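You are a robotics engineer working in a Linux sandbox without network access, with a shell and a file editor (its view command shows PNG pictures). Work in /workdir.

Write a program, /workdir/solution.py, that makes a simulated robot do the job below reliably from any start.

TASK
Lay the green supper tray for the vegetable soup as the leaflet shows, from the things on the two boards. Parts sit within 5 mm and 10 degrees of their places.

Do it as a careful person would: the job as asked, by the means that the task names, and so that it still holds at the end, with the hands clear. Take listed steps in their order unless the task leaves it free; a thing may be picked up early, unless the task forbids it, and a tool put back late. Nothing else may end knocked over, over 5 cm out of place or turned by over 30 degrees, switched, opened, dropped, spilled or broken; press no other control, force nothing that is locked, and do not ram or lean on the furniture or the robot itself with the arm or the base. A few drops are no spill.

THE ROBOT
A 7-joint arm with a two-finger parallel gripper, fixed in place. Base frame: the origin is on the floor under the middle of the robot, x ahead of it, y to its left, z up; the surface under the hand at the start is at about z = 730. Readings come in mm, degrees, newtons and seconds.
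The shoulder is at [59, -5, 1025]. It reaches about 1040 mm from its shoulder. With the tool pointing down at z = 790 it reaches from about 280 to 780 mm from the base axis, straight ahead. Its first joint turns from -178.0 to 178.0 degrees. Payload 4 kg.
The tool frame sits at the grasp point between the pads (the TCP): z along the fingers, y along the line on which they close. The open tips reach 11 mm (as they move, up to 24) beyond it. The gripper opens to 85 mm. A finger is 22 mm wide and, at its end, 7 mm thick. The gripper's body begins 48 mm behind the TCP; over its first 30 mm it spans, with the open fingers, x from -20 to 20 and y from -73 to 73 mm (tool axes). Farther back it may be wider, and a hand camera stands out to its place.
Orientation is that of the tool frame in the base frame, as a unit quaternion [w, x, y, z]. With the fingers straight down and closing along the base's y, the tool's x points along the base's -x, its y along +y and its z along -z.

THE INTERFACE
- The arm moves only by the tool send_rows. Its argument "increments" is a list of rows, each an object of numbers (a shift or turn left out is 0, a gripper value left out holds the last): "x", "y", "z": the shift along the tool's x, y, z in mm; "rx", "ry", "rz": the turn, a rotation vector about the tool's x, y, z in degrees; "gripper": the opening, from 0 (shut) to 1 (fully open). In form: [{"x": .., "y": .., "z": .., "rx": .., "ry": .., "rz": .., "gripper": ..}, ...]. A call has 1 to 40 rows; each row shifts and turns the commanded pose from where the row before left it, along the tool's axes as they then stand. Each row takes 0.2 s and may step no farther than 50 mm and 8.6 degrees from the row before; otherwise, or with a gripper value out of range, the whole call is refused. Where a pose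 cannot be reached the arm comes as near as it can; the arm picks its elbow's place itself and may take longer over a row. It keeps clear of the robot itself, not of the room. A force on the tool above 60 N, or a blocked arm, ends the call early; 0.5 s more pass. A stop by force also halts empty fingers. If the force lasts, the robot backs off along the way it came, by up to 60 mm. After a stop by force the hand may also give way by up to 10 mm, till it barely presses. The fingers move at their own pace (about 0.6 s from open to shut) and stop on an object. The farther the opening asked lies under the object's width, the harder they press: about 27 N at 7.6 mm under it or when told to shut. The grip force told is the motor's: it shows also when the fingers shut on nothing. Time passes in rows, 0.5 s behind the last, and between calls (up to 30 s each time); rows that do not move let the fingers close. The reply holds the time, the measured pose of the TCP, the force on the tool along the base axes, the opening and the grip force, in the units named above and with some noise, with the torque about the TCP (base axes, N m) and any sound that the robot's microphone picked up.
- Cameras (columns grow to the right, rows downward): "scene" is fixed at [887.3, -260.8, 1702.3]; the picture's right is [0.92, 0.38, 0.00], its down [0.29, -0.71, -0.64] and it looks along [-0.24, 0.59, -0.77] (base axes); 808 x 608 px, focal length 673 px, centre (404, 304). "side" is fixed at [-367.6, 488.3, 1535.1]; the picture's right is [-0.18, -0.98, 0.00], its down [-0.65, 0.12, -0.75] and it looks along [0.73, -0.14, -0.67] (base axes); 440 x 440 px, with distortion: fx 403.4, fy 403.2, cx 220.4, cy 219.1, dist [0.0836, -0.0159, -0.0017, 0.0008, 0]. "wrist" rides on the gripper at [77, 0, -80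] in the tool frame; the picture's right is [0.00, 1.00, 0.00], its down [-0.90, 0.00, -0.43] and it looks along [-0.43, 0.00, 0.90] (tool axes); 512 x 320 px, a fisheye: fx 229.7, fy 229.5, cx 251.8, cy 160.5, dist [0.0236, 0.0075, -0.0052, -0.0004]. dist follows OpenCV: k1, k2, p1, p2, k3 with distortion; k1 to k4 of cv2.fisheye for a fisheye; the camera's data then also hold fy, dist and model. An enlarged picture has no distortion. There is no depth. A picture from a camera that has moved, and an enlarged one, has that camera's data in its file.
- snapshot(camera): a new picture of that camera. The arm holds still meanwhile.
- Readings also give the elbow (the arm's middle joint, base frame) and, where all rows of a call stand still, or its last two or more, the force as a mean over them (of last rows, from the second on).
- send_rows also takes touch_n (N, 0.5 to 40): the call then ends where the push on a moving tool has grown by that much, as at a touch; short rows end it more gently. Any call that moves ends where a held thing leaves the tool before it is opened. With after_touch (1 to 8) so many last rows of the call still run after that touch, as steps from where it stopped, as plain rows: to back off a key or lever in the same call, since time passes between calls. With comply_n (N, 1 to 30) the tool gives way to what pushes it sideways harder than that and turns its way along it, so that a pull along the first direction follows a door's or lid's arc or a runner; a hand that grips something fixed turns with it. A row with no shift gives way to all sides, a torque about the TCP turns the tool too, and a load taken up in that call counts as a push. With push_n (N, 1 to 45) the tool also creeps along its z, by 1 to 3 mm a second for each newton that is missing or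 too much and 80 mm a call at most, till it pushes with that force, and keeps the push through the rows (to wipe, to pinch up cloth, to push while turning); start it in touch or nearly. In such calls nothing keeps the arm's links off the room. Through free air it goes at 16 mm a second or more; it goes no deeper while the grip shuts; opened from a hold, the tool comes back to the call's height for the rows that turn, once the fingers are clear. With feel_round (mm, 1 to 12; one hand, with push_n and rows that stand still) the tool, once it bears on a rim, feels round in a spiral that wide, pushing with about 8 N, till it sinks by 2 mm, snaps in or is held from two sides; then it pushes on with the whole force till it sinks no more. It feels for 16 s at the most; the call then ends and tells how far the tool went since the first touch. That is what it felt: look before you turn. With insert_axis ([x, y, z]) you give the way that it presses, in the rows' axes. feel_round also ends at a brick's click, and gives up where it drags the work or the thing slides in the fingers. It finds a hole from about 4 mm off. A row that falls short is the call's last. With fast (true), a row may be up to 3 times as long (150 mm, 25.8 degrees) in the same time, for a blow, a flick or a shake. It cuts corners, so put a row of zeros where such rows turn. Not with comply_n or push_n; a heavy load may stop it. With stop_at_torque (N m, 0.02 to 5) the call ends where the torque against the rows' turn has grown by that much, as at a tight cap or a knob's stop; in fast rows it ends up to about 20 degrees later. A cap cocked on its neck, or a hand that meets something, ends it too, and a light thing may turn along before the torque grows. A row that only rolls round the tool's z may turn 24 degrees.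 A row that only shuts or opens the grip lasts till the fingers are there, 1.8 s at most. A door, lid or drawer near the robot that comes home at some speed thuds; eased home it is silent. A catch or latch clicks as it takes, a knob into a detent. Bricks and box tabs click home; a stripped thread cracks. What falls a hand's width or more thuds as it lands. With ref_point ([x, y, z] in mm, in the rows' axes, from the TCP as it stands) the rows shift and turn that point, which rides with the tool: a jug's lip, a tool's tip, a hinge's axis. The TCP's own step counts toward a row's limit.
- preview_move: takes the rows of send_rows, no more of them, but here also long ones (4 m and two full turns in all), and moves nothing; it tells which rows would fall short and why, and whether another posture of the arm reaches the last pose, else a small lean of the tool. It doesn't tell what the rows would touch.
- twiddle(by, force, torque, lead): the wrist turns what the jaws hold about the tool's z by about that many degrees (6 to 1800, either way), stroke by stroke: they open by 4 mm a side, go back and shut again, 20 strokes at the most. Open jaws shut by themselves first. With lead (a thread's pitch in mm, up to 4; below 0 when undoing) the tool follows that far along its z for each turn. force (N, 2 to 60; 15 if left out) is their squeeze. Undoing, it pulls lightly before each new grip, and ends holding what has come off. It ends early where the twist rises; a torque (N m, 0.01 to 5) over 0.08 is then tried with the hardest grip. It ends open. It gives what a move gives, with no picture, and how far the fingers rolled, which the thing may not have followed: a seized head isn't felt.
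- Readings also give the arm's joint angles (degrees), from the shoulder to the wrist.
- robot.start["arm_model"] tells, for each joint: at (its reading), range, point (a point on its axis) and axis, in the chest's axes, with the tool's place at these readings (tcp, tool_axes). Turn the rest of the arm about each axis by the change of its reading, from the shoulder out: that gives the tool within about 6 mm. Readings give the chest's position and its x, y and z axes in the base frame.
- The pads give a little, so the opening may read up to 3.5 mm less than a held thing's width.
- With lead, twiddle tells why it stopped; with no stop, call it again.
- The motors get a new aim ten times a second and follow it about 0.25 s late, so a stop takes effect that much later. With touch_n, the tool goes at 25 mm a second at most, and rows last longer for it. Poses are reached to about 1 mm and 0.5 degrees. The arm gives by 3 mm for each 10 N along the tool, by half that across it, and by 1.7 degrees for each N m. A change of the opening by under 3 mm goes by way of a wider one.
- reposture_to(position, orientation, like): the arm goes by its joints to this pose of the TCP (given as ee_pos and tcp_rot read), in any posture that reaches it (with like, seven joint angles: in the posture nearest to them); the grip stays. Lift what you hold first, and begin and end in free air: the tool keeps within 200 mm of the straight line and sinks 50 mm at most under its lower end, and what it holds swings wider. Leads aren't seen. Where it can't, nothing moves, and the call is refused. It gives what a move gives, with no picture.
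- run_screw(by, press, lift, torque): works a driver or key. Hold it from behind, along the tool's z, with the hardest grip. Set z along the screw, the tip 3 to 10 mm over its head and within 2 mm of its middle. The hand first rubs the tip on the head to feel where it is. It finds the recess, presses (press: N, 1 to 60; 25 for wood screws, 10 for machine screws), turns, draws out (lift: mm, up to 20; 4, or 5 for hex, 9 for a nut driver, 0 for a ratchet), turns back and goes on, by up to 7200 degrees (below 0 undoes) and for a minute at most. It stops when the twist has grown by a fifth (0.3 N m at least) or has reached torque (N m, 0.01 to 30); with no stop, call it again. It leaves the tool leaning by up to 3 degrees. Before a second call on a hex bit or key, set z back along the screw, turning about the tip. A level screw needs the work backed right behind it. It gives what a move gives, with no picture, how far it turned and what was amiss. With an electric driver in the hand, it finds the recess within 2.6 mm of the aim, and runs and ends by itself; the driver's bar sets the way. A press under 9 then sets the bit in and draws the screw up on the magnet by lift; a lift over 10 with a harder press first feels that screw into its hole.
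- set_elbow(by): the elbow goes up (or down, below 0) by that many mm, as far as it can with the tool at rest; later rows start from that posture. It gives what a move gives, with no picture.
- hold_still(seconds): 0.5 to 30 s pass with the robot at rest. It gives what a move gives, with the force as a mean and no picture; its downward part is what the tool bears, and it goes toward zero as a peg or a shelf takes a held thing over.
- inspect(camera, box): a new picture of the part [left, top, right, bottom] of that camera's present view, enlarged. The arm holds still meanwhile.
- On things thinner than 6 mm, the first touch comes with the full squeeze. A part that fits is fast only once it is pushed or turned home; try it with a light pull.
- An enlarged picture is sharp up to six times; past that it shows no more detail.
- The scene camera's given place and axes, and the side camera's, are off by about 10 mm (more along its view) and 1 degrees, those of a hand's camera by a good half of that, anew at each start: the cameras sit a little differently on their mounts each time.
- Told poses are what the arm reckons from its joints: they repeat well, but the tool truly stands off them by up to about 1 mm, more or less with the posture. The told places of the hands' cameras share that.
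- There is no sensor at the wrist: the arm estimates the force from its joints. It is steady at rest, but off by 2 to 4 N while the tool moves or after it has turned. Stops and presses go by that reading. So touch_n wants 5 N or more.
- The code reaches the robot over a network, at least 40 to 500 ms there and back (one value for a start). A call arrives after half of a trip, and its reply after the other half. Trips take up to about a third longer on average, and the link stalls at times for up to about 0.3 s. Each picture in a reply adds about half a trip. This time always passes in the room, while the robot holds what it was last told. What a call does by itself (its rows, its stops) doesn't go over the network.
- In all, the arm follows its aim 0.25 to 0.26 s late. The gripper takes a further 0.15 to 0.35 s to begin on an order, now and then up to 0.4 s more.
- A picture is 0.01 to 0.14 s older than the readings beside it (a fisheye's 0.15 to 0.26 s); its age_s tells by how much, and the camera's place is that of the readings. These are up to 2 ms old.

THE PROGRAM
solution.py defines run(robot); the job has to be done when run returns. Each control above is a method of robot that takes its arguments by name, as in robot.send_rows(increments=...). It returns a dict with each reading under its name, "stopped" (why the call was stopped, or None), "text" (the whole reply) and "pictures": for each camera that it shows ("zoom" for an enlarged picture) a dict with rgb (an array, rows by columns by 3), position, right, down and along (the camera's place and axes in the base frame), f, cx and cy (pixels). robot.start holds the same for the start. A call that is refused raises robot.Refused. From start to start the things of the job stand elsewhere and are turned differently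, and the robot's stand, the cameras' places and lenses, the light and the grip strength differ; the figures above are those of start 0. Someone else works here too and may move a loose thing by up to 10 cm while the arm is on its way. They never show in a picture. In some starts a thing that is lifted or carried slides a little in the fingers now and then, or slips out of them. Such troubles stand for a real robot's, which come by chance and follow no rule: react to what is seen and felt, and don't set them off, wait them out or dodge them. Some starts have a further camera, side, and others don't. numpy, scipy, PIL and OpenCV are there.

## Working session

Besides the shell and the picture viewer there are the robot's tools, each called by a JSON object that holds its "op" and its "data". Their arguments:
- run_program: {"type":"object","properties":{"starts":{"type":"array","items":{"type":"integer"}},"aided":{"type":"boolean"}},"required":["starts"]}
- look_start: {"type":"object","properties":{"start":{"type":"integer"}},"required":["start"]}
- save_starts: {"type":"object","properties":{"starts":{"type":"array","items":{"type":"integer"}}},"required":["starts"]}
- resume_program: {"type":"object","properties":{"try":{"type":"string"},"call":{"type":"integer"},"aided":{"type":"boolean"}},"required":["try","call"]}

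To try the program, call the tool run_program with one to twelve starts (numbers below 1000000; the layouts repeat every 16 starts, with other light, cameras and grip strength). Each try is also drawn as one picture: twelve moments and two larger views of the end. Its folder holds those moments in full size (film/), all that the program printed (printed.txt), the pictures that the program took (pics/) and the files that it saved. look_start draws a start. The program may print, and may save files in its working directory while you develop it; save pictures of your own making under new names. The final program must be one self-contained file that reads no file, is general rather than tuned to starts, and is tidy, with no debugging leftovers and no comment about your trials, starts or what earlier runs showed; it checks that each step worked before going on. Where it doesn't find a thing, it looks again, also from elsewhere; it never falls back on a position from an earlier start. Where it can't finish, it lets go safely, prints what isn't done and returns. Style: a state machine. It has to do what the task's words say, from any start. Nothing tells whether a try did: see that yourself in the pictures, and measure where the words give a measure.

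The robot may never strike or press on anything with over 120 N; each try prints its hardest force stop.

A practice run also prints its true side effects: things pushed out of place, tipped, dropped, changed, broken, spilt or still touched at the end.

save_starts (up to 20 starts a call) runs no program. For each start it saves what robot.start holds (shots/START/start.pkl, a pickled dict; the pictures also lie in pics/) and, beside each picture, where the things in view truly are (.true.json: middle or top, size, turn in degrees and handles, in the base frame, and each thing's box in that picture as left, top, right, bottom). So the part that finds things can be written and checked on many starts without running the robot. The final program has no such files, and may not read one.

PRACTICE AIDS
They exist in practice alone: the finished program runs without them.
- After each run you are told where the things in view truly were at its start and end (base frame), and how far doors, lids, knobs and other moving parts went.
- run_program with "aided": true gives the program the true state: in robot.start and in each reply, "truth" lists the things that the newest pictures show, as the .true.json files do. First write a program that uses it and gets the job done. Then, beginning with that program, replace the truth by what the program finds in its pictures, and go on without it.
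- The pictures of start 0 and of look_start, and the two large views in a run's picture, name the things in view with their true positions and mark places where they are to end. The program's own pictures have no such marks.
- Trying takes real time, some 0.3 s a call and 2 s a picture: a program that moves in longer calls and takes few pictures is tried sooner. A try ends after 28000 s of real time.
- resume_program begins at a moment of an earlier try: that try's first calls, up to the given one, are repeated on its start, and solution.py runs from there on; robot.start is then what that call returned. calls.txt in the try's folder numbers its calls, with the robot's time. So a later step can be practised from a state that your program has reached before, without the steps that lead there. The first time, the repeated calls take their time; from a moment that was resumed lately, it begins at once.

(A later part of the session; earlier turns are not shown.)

View /workdir/viz/t.png

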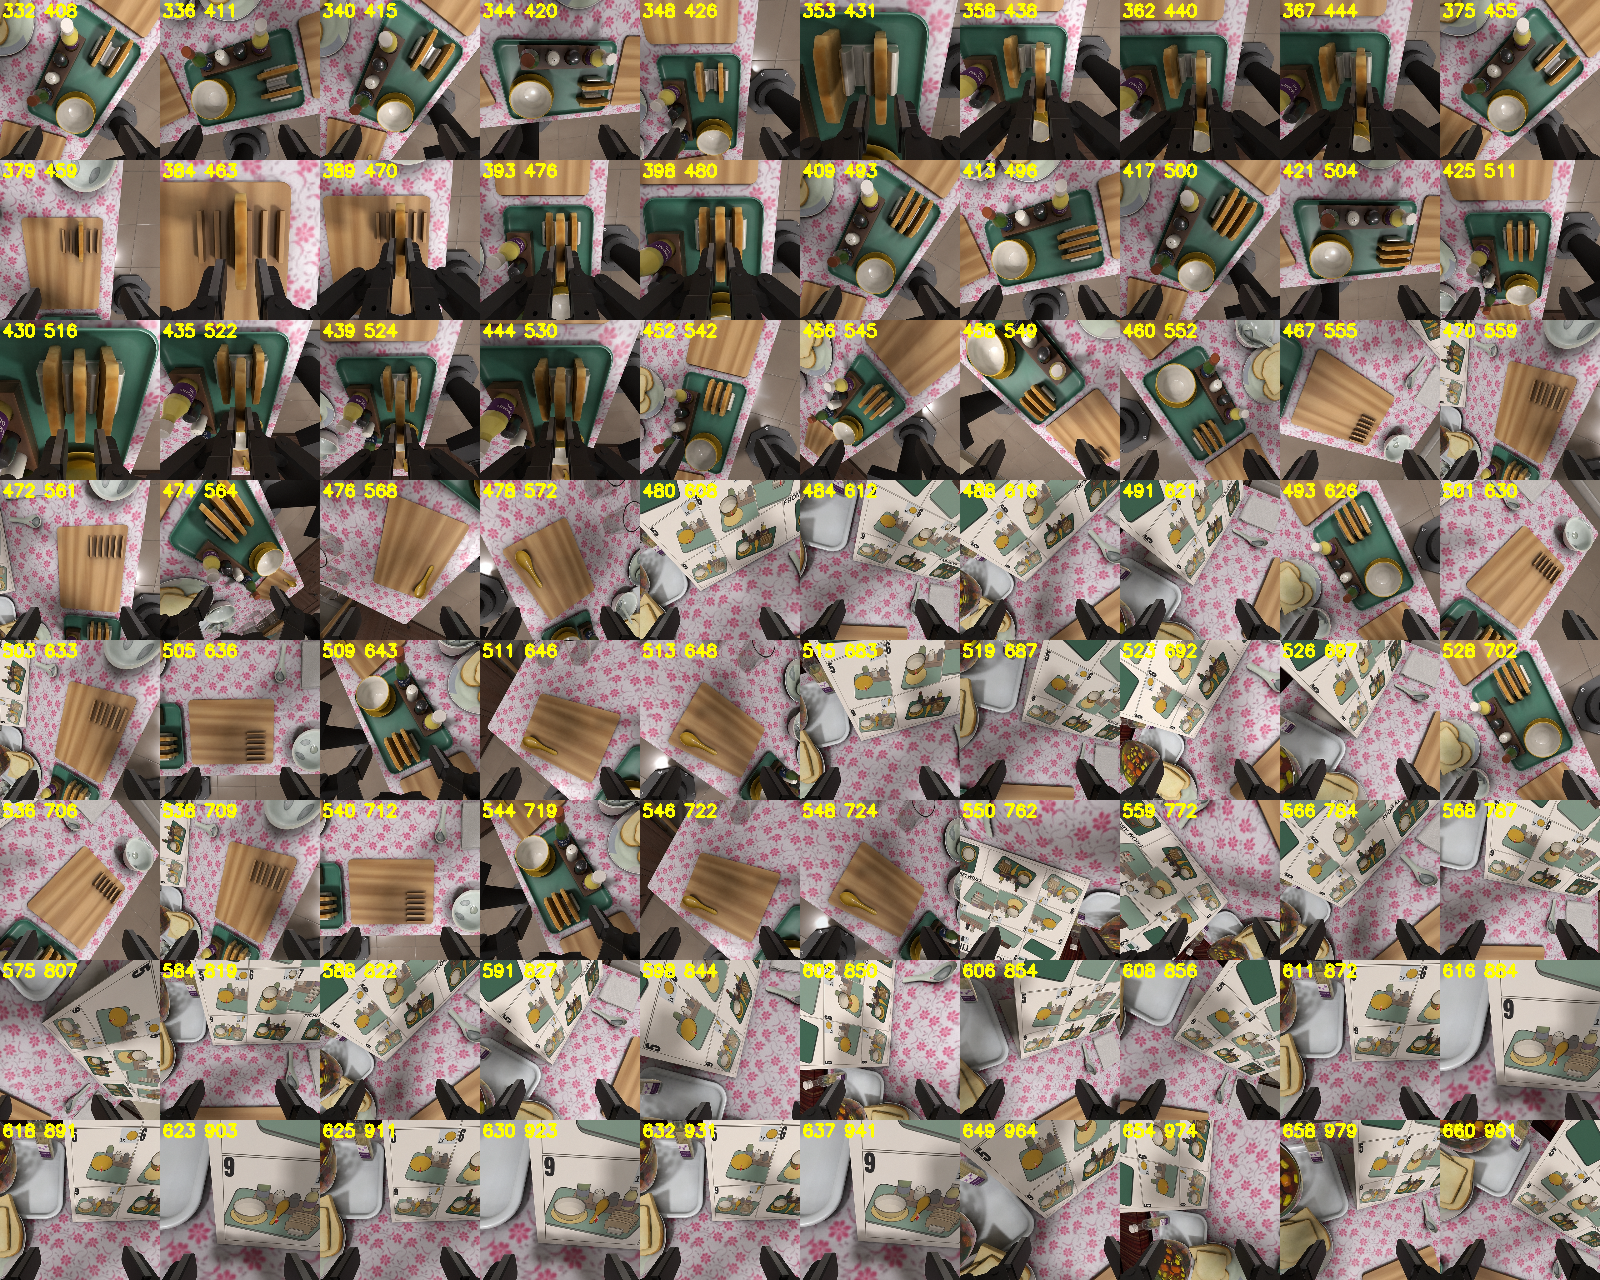

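```bash
cd /workdir && ls && wc -l src/* && cat src/f_table.py
```

```text
__pycache__
a.py
b.sh
bias.py
bias2.py
build.sh
cal_test.py
col1.py
col2.py
det1.py
det2.py
det3.py
det4.py
dev.py
dv.py
e1.py
e2.py
e3.py
e4.py
e5.py
e6.py
ed.py
ends.txt
ev2.py
ev3.py
exp
fin.py
final_a.py
final_b.py
hand_meas.py
hold_eval.py
lg.sh
lint.py
log.txt
meas.py
merit.py
mkres.py
mont.py
off.py
pics
plan.py
plan1.py
rec.py
rng.py
runs
sf1.py
sf2.py
sf3.py
shapefit.py
shots
solution.py
src
src_bak_0400
src_bak_0530
src_bak_0850
src_bak_1000
start0
sub.py
t1.py
t10.py
t2.py
t3.py
t4.py
t5.py
t6.py
t7.py
t8.py
t9.py
tr.py
trayfit.py
trayfit2.py
viz
  122 src/a_base.py
  150 src/b_shape.py
  234 src/c_view.py
  204 src/d_fit.py
  192 src/e_models.py
  230 src/f_table.py
  128 src/g_arm.py
   54 src/h_eyes.py
  122 src/i_plan.py
  365 src/j_job.py
 1801 total
# ---------------------------------------------------------------- what is known of the table

STRIP_DEPTH, STRIP_LENGTH, BOARD_OFFSET = 165.0, 545.0, 340.0
SETTLED = (1.5, 1.5, 0.4, 0.3, 0.3, 1.5)
SHIFTED = (4.0, 4.0, 0.7, 1.0, 1.0, 4.0)
LOOSE = (3.0, 3.0, 3.0, 4.0, 4.0, 4.0)
ROUGH = (6.0, 6.0, 4.0, 6.0, 6.0, 6.0)


class Relief:
    """The height of things over the table, in a square round a point."""

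    BANDS = np.r_[0:16:1, 16:64:2, 64:148:4]

    def __init__(self, things, centre, half, cell, table_z):
        self.corner, self.cell = np.array([centre[0] - half, centre[1] - half, table_z]), cell
        self.heights = np.zeros((int(2 * half / cell) + 1,) * 2, np.float32)
        for thing in things:
            i, j, z = self.cells(apply(thing.pose, thing.solid.cloud))
            np.maximum.at(self.heights, (i, j), z)
        self.heights[[0, -1]] = self.heights[:, [0, -1]] = 0
        self.heights = cv2.morphologyEx(self.heights, cv2.MORPH_CLOSE, np.ones((3, 3)))

    def cells(self, points):
        local = points - self.corner
        i, j = np.moveaxis(np.rint(local[..., :2] / self.cell).astype(int).clip(0, len(self.heights) - 1), -1, 0)
        return i, j, local[..., 2].astype(np.float32)

    def widen(self, margin):
        size = 2 * round(margin / self.cell) + 1
        self.heights = cv2.dilate(self.heights, cv2.getStructuringElement(cv2.MORPH_ELLIPSE, (size, size)))

    def depth(self, points):
        """How far points lie under the relief."""
        i, j, z = self.cells(points)
        return self.heights[i, j] - z

    def distances(self):
        return np.array([cv2.distanceTransform((self.heights < band + 0.5).astype(np.uint8), cv2.DIST_L2, 5)
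                         for band in self.BANDS]).clip(0, 100) * self.cell

    def room(self, points):
        """The level distance of points from anything higher than they are; their depth, negated, when inside."""
        i, j, z = self.cells(points)
        band = np.searchsorted(self.BANDS, z).clip(0, len(self.BANDS) - 1)
        depth = self.heights[i, j] - z
        return np.where(depth > 0, -depth, self.distances[band, i, j] - self.cell / 2)


class Table:
    """Where the things stand, as far as pictures have shown."""

    def __init__(self, height):
        self.z = height
        self.tray, self.boards, self.parts = supper_things()
        self.things = [self.tray, *self.boards, *self.parts]
        self.strip = None

    def known(self, *but):
        return [thing for thing in self.things if thing.pose is not None and thing not in but]

    def relief(self, centre, half, cell, *but):
        near = [thing for thing in self.known(*but)
                if abs(thing.centre - centre)[:2].max() < half + thing.solid.radius]
        return Relief(near, centre, half, cell, self.z)

    def slanted(self, azimuth, slant):
        """A downward direction that leans towards an azimuth of the strip."""
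        return self.strip[:3, :3] @ heading(azimuth) * np.tan(np.radians(slant)) - UP

    def outskirts(self, points):
        """How far points lie beyond the strip of tray and boards, and how high other things may stand there."""
        x, y, _ = np.moveaxis(apply(inverse(self.strip), points), -1, 0)
        beyond = np.maximum(y - STRIP_DEPTH, np.minimum(abs(x) - STRIP_LENGTH, y + 60))
        return beyond, self.z + (beyond > 0) * (65 + 0.4 * beyond + 1.4 * (y - 290).clip(0)).clip(0, 320)

    def fit(self, thing, guess, views, spread, pivot=None):
        """Fits a thing to the six views that show it best."""
        centre = apply(guess, thing.solid.centre)
        ball = centre + thing.solid.radius * grid(*[(-0.4, 0, 0.4)] * 3)
        bodies = [(other.solid, other.pose) for other in self.known(thing)
                  if np.linalg.norm(other.centre - centre) < 300]

        def worth(view):
            shown = view.shows(view.project(ball)) & ~hidden(ball, view.pose, view.bodies)
            return shown.mean() * view.scale_at(centre) ** 0.5 * (1.5 if view.camera.on_hand else 1.0)

        return fit(thing.solid, guess, sorted(views, key=worth)[-6:], bodies, spread, pivot)

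    def levelled(self, thing, pose):
        """A pose set upright, at the nearest height at which the thing may rest there."""
        point = pose[:3, 3]
        if not thing.support:
            level = self.z
        elif thing.support.pose is not None and np.hypot(*(thing.seat[:3, 3] - point)[:2]) < 20:
            level = thing.seat[2, 3]
        elif (abs(apply(inverse(self.tray.pose), point)) < self.tray.solid.high)[:2].all():
            level = self.z + TRAY_FLOOR
        else:
            level = self.z + BOARD_TOP * (point[2] > self.z + BOARD_TOP / 2)
        return flat(*point[:2], level, bearing(pose[:3, 0]))

    def fit_resting(self, thing, guess, views, spread):
        """Fits a thing, and takes it to rest level unless the pictures say otherwise."""
        free = self.fit(thing, guess, views, spread)
        if free.merit < SURE / 3:
            return free
        starts = [free.pose]
        if thing.offset_between(free.pose, guess)[0] > 4:
            free = self.fit(thing, free.pose, views, LOOSE)
            starts = [free.pose, guess]
        rests = [self.fit(thing, self.levelled(thing, pose), views, SETTLED) for pose in starts if tilt_of(pose) < 20]
        resting = max(rests, key=lambda sighting: sighting.merit, default=free)
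        needed = 0 if not thing.support else 0.7 if free.seen < 1.7 or self.riders(thing) else 0.88
        return resting if resting.merit > needed * free.merit else free

    def crowds(self, thing, pose):
        """Whether a thing at this pose would stand where another of its sort is known to be."""
        points = apply(pose, thing.solid.cloud[::40])
        for other in self.known(thing):
            depths = other.solid.depth(apply(inverse(other.pose), points))
            if other.name == thing.name and (depths > 1).mean() > 0.1:
                return True
            if bool(other.support) == bool(thing.support) and other.support is not thing and np.median(depths) > -4:
                return True
        return False

    def search(self, thing, views, region, half, fallen=False):
        """The best sighting of a thing in a region, or in its own seat."""
        levels = (0,) if not thing.support else (4, 20) if fallen else (4,)
        attitudes = thing.attitudes(thing.rests + thing.tilts if fallen else [UPRIGHT])
        taken = [other.pose for other in self.known(thing) if other.name == thing.name]
        guesses = proposals(thing.solid, attitudes, views, region, half, levels, taken)
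        count = 4 if not thing.support else 14 if fallen else 8
        guesses = [guess for guess in guesses[:40] if not self.crowds(thing, guess)][:count]
        end_for_end = frame(thing.solid.centre, (0, 180, 0)) @ frame(-thing.solid.centre)
        flips = fallen and UPSIDE_DOWN in thing.rests
        guesses += [guess @ end_for_end for guess in guesses if flips or tilt_of(guess) > 45]
        sightings = [self.fit_resting(thing, guess, views, ROUGH) for guess in guesses]
        if thing.support and thing.support.pose is not None:
            sightings.append(self.fit_resting(thing, thing.seat, views, LOOSE))
        sightings = [one for one in sightings if one.seen > 0.6 and not self.crowds(thing, one.pose)]
        return max(sightings, key=lambda one: one.merit * min(one.seen, 3) ** 0.3, default=Sighting(region))

    def resting_places(self, part, rest):
        """For each heading of a part that rests in one way, a roomy place within easy reach on each board."""
        places = []
        for board in [board for board in self.boards if board.pose is not None]:
            relief = self.relief(board.centre, 260, 3, part)
            spots = board.pose @ frame(grid(range(-90, 91, 30), range(-60, 61, 30), [BOARD_TOP]))
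            for attitude in part.attitudes([rest], 45):
                outline = apply(spots @ attitude, part.solid.cloud[::30]) * (1, 1, 0) + (self.z + BOARD_TOP + 3) * UP
                room = relief.room(outline).min(1)
                choice = np.argmax(room.clip(0, 70) - abs(np.hypot(*spots[:, :2, 3].T) - 550) / 10)
                if room[choice] > 8:
                    places.append(spots[choice] @ attitude)
        return places

    def riders(self, thing):
        """The parts that stand on a thing at about their places, and those that stand on them."""
        seated = [part for part in self.known() if part.support is thing and thing.pose is not None
                  and difference(part.pose, part.seat)[0] < 12]
        return [rider for part in seated for rider in (part, *self.riders(part))]

    def carry(self, thing, pose):
        """Gives a thing a new pose; what stands on it goes along."""
        for rider in self.riders(thing):
            rider.pose = pose @ inverse(thing.pose) @ rider.pose
        thing.pose = pose

    def put(self, thing, pose):
        """Notes where a thing was seen, turned as much like before as its looks allow."""
        self.carry(thing, thing.nearest_turn(pose, self.strip if thing.pose is None else thing.pose))

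    def spot_tray(self, views):
        """Lays the strip roughly on the tray, its y away from the robot; returns whether the views show a tray."""
        attitudes = self.tray.attitudes([UPRIGHT])
        guesses = proposals(self.tray.solid, attitudes, views, flat(400, 0, self.z), (400, 700), (0,), cell=10)
        if guesses:
            self.strip = self.tray.nearest_turn(guesses[0], flat(0, 0, 0, bearing(guesses[0][:3, 3]) - 90))
        return bool(guesses)

    def take_stock(self, views):
        """Finds the tray, the boards and the parts in views of the whole strip."""
        for thing in self.things:
            thing.pose = None
        if not self.find(self.tray, views, flat(*self.strip[:2, 3], self.z), (140, 140)):
            return False
        self.strip = flat(*self.tray.centre[:2], self.z, bearing(self.tray.pose[:3, 0]))
        if all([self.find(board, views, self.strip @ flat(side * BOARD_OFFSET, 0), (140, 140))
                for board, side in zip(self.boards, (-1, 1))]):
            left, right = (board.centre for board in self.boards)
            self.strip = flat(*(left + self.tray.centre + right)[:2] / 3, self.z, bearing(right - left))
        for part in self.parts:
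            self.find(part, views, self.strip @ flat(0, 50), (600, 240))
        return True

    def find(self, thing, views, region, half, fallen=False):
        """Notes where a thing most likely is; returns whether anything like it was seen."""
        sighting = self.search(thing, views, region, half, fallen)
        if sighting.merit > FAINT:
            self.put(thing, sighting.pose)
        return sighting.merit > FAINT

    def track(self, thing, views):
        """Brings a thing's pose up to date; returns whether the views show it, however faintly under its riders."""
        sighting = self.fit_resting(thing, thing.pose, views, LOOSE)
        shown = sighting.merit > thing.least_merit * (0.5 if self.riders(thing) else 1)
        if sighting.merit < 1.5 * SURE:
            other = self.search(thing, views, flat(*thing.centre[:2], self.z), (130, 130), fallen=True)
            if other.merit > max(thing.least_merit, 1.25 * sighting.merit):
                sighting, shown = other, True
        if shown:
            self.put(thing, sighting.pose)
        return shown

    def is_gone(self, thing, views, slack=3.0):
        """Whether views that ought to show a thing do not; follows it where it has moved by more than slack."""
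        sighting = self.fit(thing, thing.pose, views, SETTLED)
        in_doubt = sighting.merit < SURE or thing.offset_between(sighting.pose, thing.pose)[0] > slack
        return sighting.seen > 0.6 and in_doubt and not self.track(thing, views)

    def watch(self, views, centre, radius, *but):
        """Follows the things round a point that have moved, as far as the views show."""
        for thing in self.known(*but, *self.boards):
            if np.linalg.norm(thing.centre - centre) < radius:
                self.is_gone(thing, views)
```

```bash
cd /workdir && cat src/j_job.py
```

```text
# ---------------------------------------------------------------- the job

TABLE_HEIGHT = 730.0
TRIES = 8
ALLOWED = np.array([4.5, 9.0])
SNUG, SLID = (0.8, 0.5, 0.8, 0.5, 0.6, 0.4), (6.0, 0.8, 6.0, 1.0, 10.0, 1.0)
NUDGES = np.array([(0, 0, 0), (0, 0, 0), (1.4, 0, 0), (-1.4, 0, 0), (0, 1.4, 0), (0, -1.4, 0)])

# The bearings from which the hand looks for the tray, one after another; None is where it stands.
OUTLOOKS = (None, 45, -45, 0)
# Place on the strip, distance, azimuth and slant of the view, and the wrist's roll.
SURVEY_STOPS = [((0, 0), 400, 90, 10, 115), ((360, 40), 400, 0, 25, 70), ((360, 40), 400, 110, 28, 0),
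                ((360, 40), 380, 200, 12, -50), ((0, 0), 260, 180, 30, -110), ((-370, 30), 380, 180, 25, -60),
                ((-370, 30), 380, 60, 20, 30)]
CHECK_STOPS = [(0, 0, None), (90, 20, 40), (200, 20, -40), (320, 20, 0)]

State = enum.Enum("State", "SURVEY CHOOSE SEARCH INSPECT APPROACH GRASP LIFT CARRY ALIGN LOWER RELEASE VERIFY "
                           "PUT_BACK LOST REVIEW GIVE_UP END")


class Job:
    """The state machine: each state is a method that does one step, checks it and names the next state."""

    def __init__(self, robot):
        self.robot = robot
        self.arm = Arm(robot)
        self.eyes = Eyes(robot, self.arm)
        self.table = Table(TABLE_HEIGHT)
        self.tries = collections.Counter()
        self.failed_grips = collections.defaultdict(list)
        self.part = self.due = self.sought = self.plan = self.gripped = self.held = self.origin = None
        self.outlooks, self.views, self.trouble = list(OUTLOOKS), [], ""

    def run(self):
        """Goes from state to state, watching the hold between them, and says at the end what is not done."""
        state = State.SURVEY
        while state is not State.END:
            try:
                state = getattr(self, state.name.lower())()
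            except self.robot.Refused as refusal:
                state = State.END if state is State.GIVE_UP else self.fail(f"a call was refused ({refusal})")
            if state is not State.END and self.lost_hold():
                state = State.LOST
        undone = [part.name for part in self.table.parts if not part.laid]
        print(f"Not done, as {self.trouble}: {', '.join(undone)}." if undone else "The tray is laid.")

    # ---- helpers

    @property
    def goal(self):
        return self.part.seat if self.plan.aside is None else self.plan.aside

    def fail(self, trouble):
        self.trouble = trouble
        return State.GIVE_UP

    def seek(self, thing):
        self.sought = thing
        return State.SEARCH

    def may_try(self, *step, most=TRIES):
        self.tries[step] += 1
        return self.tries[step] <= most

    def lost_hold(self):
        """Lets a held part's pose follow the tool; returns whether the fingers have lost it."""
        if self.held is None:
            return False
        self.part.pose = self.arm.tool @ self.held
        return self.arm.gap < 1.2 or "left the tool" in (self.arm.reading["stopped"] or "")

    def pass_over(self, goal, gap=None):
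        """Goes over everything on the way until the tool is above a pose; returns whether it got there."""
        for _ in range(3):
            if self.held is None and self.table.strip is not None and self.arm.is_wound():
                self.arm.rise_to(self.table.z + 300)
                self.arm.unwind(apply(self.table.strip, (0, -50, 300)))
            poses = route(self.arm, self.table, goal, self.part if self.held is not None else None)
            self.arm.follow(poses, gap)
            if self.lost_hold() or self.arm.reading["stopped"]:
                return False
            self.arm.raise_elbow()
            if self.arm.is_at(poses[-1], within=8):
                return True
        return False

    def travel(self, goal, gap):
        """Takes the empty hand to a pose from above; returns whether it got there."""
        if not self.pass_over(goal, gap):
            return False
        return self.arm.is_at(goal, within=8) or not self.arm.move(goal, step=25)

    def visit(self, target, distance, direction=-UP, roll=None):
        """Takes the open hand to where its camera sees a target."""
        roll = np.clip(self.arm.roll, -100, 100) if roll is None else roll
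        self.travel(self.eyes.vantage(self.table, target, distance, direction, roll), FULL_GAP)

    def sweep(self, stops, radius):
        """Views from the hand at each stop, and from the fixed cameras whenever the arm leaves them a better sight."""
        views, least_blocked = [], collections.defaultdict(lambda: 0.45)
        side = -1 if self.arm.roll * stops[0][-1] < 0 else 1
        targets = {place: apply(self.table.strip, (*place, 0)) for place, *_ in stops}
        for place, distance, azimuth, slant, roll in stops:
            self.visit(targets[place], distance, self.table.slanted(azimuth, slant), side * roll)
            views += self.eyes.zoom(self.eyes.wrist, targets[place], radius)
            for camera in self.eyes.fixed:
                for spot, target in targets.items():
                    blocked = self.eyes.blocked(camera, target, radius)
                    if blocked < least_blocked[camera, spot] - 0.15:
                        least_blocked[camera, spot] = blocked
                        views += self.eyes.zoom(camera, target, 0.9 * radius)
        return views

    def withdraw(self, gap):
        """Opens the fingers and draws them back the way they came."""
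        self.held = None
        self.arm.set_gap(gap)
        self.arm.move(self.arm.aim @ frame((0, 0, -self.plan.grip.run_up)), step=10)

    def goal_tool(self, height=0.0):
        """The tool's pose that brings the held part to a height above its goal, nudged where it has missed."""
        nudge = NUDGES[self.tries["miss", self.part] % len(NUDGES)]
        return raised(self.goal @ self.plan.turn @ inverse(self.held) @ frame(nudge), height)

    def measure_hold(self, views):
        """Finds how the part lies in the fingers, as gripped or slid; returns whether the views show it there."""
        tool, part = self.arm.tool, self.part
        pads = tool @ frame((0, 0, tip_reach(self.plan.grip.width) - 8))
        expected = tool @ self.gripped
        best = self.table.fit(part, expected, views, SNUG, pads)
        shifts = [np.eye(4)]
        if best.merit < 1.5 * SURE:
            downhill = -UP @ tool[:3, :3] * (1, 0, 1)
            shifts += [frame(15 * downhill), frame(turn=(0, -25, 0)), frame(turn=(0, 25, 0))]
        for shift in shifts:
            other = self.table.fit(part, pads @ shift @ inverse(pads) @ expected, views, SLID, pads)
            if other.merit > max(1.2 * best.merit, FAINT):
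                best, self.gripped = other, inverse(tool) @ other.pose
        if best.merit > FAINT:
            self.held, part.pose = inverse(tool) @ best.pose, best.pose
        return best.merit > FAINT

    def sits(self, part):
        """Whether a part is in its place; one that is newly set down gets more of the tolerance with each try."""
        share = 1 if part.laid else min(0.4 + 0.15 * self.tries["release", part], 1)
        return bool((part.offset_between(part.pose, part.seat) < share * ALLOWED).all())

    def check(self, parts, least):
        """Measures the tray and parts on it from side after side till all sit well; returns a thing that is unseen."""
        table, views, missing = self.table, [], None
        for count, (azimuth, slant, roll) in enumerate(CHECK_STOPS, 1):
            self.visit(table.tray.centre, 320, table.slanted(azimuth, slant), roll)
            views += self.eyes.look(table.tray.centre, 200)
            missing = next((thing for thing in (table.tray, *parts) if not table.track(thing, views)), None)
            if count >= least and not missing and all(map(self.sits, parts)):
                break
        table.watch(views, table.tray.centre, 170, table.tray, *parts)
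        return missing

    # ---- states

    def survey(self):
        """Finds the tray, corrects the cameras on the cloth, and finds everything on the boards."""
        if not self.outlooks:
            return self.fail("the tray was not found")
        outlook = self.outlooks.pop(0)
        if outlook is not None:
            self.arm.rise_to(self.table.z + 300)
            self.arm.unwind(400 * heading(outlook) + (self.table.z + 300) * UP)
        if not self.table.spot_tray(self.eyes.glance()):
            return State.SURVEY
        views = self.sweep(SURVEY_STOPS, 270)
        height, scatter = calibrate(views, self.table.strip[:3, 3], TABLE_HEIGHT)
        if scatter > 0.6:
            return State.SURVEY
        self.table.z = height
        return State.CHOOSE if self.table.take_stock(views) else State.SURVEY

    def choose(self):
        """Picks the first part of the leaflet that is not in its place; whatever stands on it is set aside first."""
        for part in self.table.parts:
            if part.pose is None:
                return self.seek(part)
        for part in self.table.parts:
            part.laid = self.sits(part)
        self.due = next((part for part in self.table.parts if not part.laid), None)
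        if not self.due:
            return State.REVIEW
        self.part = [self.due, *self.table.riders(self.due)][-1]
        return State.INSPECT

    def search(self):
        """Looks for a thing from several sides round its last place, and then over the whole strip."""
        thing = self.sought
        if not self.may_try("search", thing, most=5):
            return self.fail(f"the {thing.name} was not found within reach")
        areas = [(SURVEY_STOPS, self.table.strip @ flat(0, 50), (640, 280))]
        if thing.pose is not None:
            place = tuple(apply(inverse(self.table.strip), thing.centre)[:2])
            turn = 50 * self.tries["search", thing]
            stops = [(place, 340, turn + 120 * k, 22, 70 - 70 * k) for k in range(3)]
            areas.insert(0, (stops, flat(*thing.centre[:2], self.table.z), (190, 190)))
        thing.least_merit *= 0.88
        for stops, region, half in areas:
            views = self.sweep(stops, 230)
            sighting = self.table.search(thing, views, region, half, fallen=True)
            if sighting.merit > (thing.least_merit if stops is not SURVEY_STOPS else FAINT):
                self.table.put(thing, sighting.pose)
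                self.table.watch(views, thing.centre, 250, thing)
                self.sought = None
                return State.CHOOSE
        return State.SEARCH

    def inspect(self):
        """Looks at the part and its neighbours from above, and plans the grip."""
        part, table = self.part, self.table
        if not self.may_try("inspect", part):
            return self.fail(f"the {part.name} could not be put in its place")
        before = part.centre
        tool = part.pose @ make_plan(self.arm, table, part, self.failed_grips[part], part is self.due).grip.pose
        self.visit(before, 280, tool[:3, :3] @ SIGHT, self.arm.posture(tool).roll)
        self.views = self.eyes.look(before, 170)
        if not table.track(part, self.views):
            return self.seek(part)
        table.watch(self.views, part.centre, 220, part)
        if np.linalg.norm(part.centre - before) > 40:
            return State.INSPECT
        self.plan = make_plan(self.arm, table, part, self.failed_grips[part], part is self.due)
        return State.APPROACH if self.plan.cost < HOPELESS else self.seek(part)

    def approach(self):
        """Brings the open fingers before the part and makes sure from close by that it is still there."""
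        part, grip = self.part, self.plan.grip
        if not self.travel(part.pose @ grip.pose @ frame((0, 0, -grip.run_up)), grip.opening):
            self.failed_grips[part].append(part.pose @ grip.pose)
            return State.INSPECT
        views = self.eyes.zoom(self.eyes.wrist, part.centre, part.solid.radius + 25)
        glimpse = self.table.fit(part, part.pose, views, SHIFTED)
        unseen = glimpse.merit < FAINT and glimpse.support < SURE
        if unseen or part.offset_between(glimpse.pose, part.pose)[0] > 6:
            return State.INSPECT
        self.table.put(part, self.table.fit_resting(part, part.pose, views + self.views, LOOSE).pose)
        return State.GRASP

    def grasp(self):
        """Goes in gently, shuts the fingers and checks that they hold the part's width."""
        part, grip = self.part, self.plan.grip
        self.origin = part.pose @ grip.pose
        if not self.arm.settle(self.origin @ frame((0, 0, -grip.run_up)), within=0.9):
            self.arm.move(self.origin, step=5, touch_n=8)
        if self.arm.is_at(self.origin):
            self.arm.set_gap(0)
            if max(grip.width - 5, 1.5) < self.arm.gap < grip.width + 5:
                self.gripped = self.held = inverse(grip.hanging)
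                return State.LIFT
        self.failed_grips[part].append(self.origin)
        self.withdraw(grip.opening)
        return State.INSPECT

    def lift(self):
        """Lifts the part a little and looks whether it hangs in the fingers as it should."""
        part, grip = self.part, self.plan.grip
        if self.arm.move(raised(self.arm.aim, part.sunk + CLEARANCE), step=8) or self.lost_hold():
            return State.PUT_BACK
        if not self.measure_hold(self.eyes.look(part.centre, part.solid.radius + 40)):
            return State.PUT_BACK
        slid = part.offset_between(self.held, inverse(grip.hanging))[0] > 10
        return State.PUT_BACK if slid and self.may_try("grip anew", part, most=2) else State.CARRY

    def carry(self):
        """Takes the part to above its goal."""
        return State.ALIGN if self.pass_over(self.goal_tool(self.part.sunk + HOVER)) else State.PUT_BACK

    def align(self):
        """Measures the held part and what it is to stand on in the same pictures, and lines them up."""
        part, grip, table = self.part, self.plan.grip, self.table
        on_tray = part.support is table.tray
        between = (part.centre + apply(self.goal, part.solid.centre)) / 2
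        views = self.eyes.look(between, (170 if on_tray else 85) + abs(part.centre - between)[2])
        if not self.may_try("align", part, most=4 * TRIES) or not self.measure_hold(views):
            return State.PUT_BACK
        if self.plan.aside is None and table.is_gone(part.support, views, slack=3 if on_tray else 0):
            self.sought = part.support
            return State.PUT_BACK
        relief = table.relief(self.goal[:3, 3], 300, 1.5, part)
        if hindrance(self.arm, table, relief, self.goal_tool()[None], grip.release, grip.run_up)[0] > HOPELESS:
            return State.PUT_BACK
        hover = self.goal_tool(part.sunk + HOVER)
        height = max(self.arm.tool[2, 3] - hover[2, 3], 0)
        distance, angle = difference(self.arm.tool, raised(hover, height))
        if distance > 25:
            return State.CARRY
        if height > 4:
            if not self.arm.move(raised(hover, height)) and self.arm.move(hover, step=5, touch_n=8):
                self.arm.move(raised(self.arm.aim, HOVER), step=8)
            return State.ALIGN
        return State.ALIGN if self.arm.settle(hover) or distance > 7 or angle > 6 else State.LOWER

    def lower(self):
        """Sets the part down by touch, and checks by the height that it has gone in."""
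        self.arm.move(self.goal_tool(-6), step=3, touch_n=6)
        if self.arm.tool[2, 3] - self.goal_tool()[2, 3] < 6:
            return State.RELEASE
        self.arm.move(self.goal_tool(self.part.sunk + HOVER), step=8)
        self.tries["miss", self.part] += 1
        return State.ALIGN if self.tries["miss", self.part] % 4 else State.PUT_BACK

    def release(self):
        """Lets go of the part and draws the fingers back."""
        part = self.part
        self.tries["release", part] += self.plan.aside is None
        self.tries["miss", part] = 0
        self.withdraw(self.plan.grip.release)
        part.pose = part.nearest_turn(part.pose, self.goal)
        return State.VERIFY

    def verify(self):
        """Measures the part against what it stands on, that against the tray, and looks over the other parts."""
        part = self.part
        if self.plan.aside is not None:
            self.visit(part.centre, 280)
            return State.CHOOSE if self.table.track(part, self.eyes.look(part.centre, 170)) else self.seek(part)
        missing = self.check([part] if part.support is self.table.tray else [part.support, part], least=1)
        return self.seek(missing) if missing else State.CHOOSE

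    def put_back(self):
        """Sets the part down by touch where it was taken from."""
        over = raised(self.origin, self.part.sunk + CLEARANCE)
        if not self.arm.is_at(over, within=8):
            self.pass_over(over)
        if not self.lost_hold():
            self.arm.move(raised(self.arm.aim, self.origin[2, 3] - 6 - self.arm.aim[2, 3]), step=4, touch_n=7)
        if self.lost_hold():
            return State.LOST
        if not self.may_try("same grip", self.part, most=1):
            self.failed_grips[self.part].append(self.origin)
        self.withdraw(self.plan.grip.opening)
        return State.SEARCH if self.sought else State.INSPECT

    def lost(self):
        """Lifts the empty fingers clear of a part that has slipped out of them."""
        print(f"The {self.part.name} has slipped out of the fingers.")
        self.held = None
        self.arm.move(raised(self.arm.aim, 40), step=15)
        return self.seek(self.part)

    def review(self):
        """Looks over the finished tray from several sides, with the hand clear of it."""
        missing = self.check(self.table.parts, least=3)
        if missing:
            missing.laid = False
            return self.seek(missing)
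        return State.END if all(map(self.sits, self.table.parts)) else State.CHOOSE

    def give_up(self):
        """Leaves nothing in the fingers, and lifts the hand clear."""
        if self.held is not None:
            self.put_back()
        self.arm.rise_to(self.table.z + 250)
        return State.END


def run(robot):
    """Lays the tray."""
    Job(robot).run()
```

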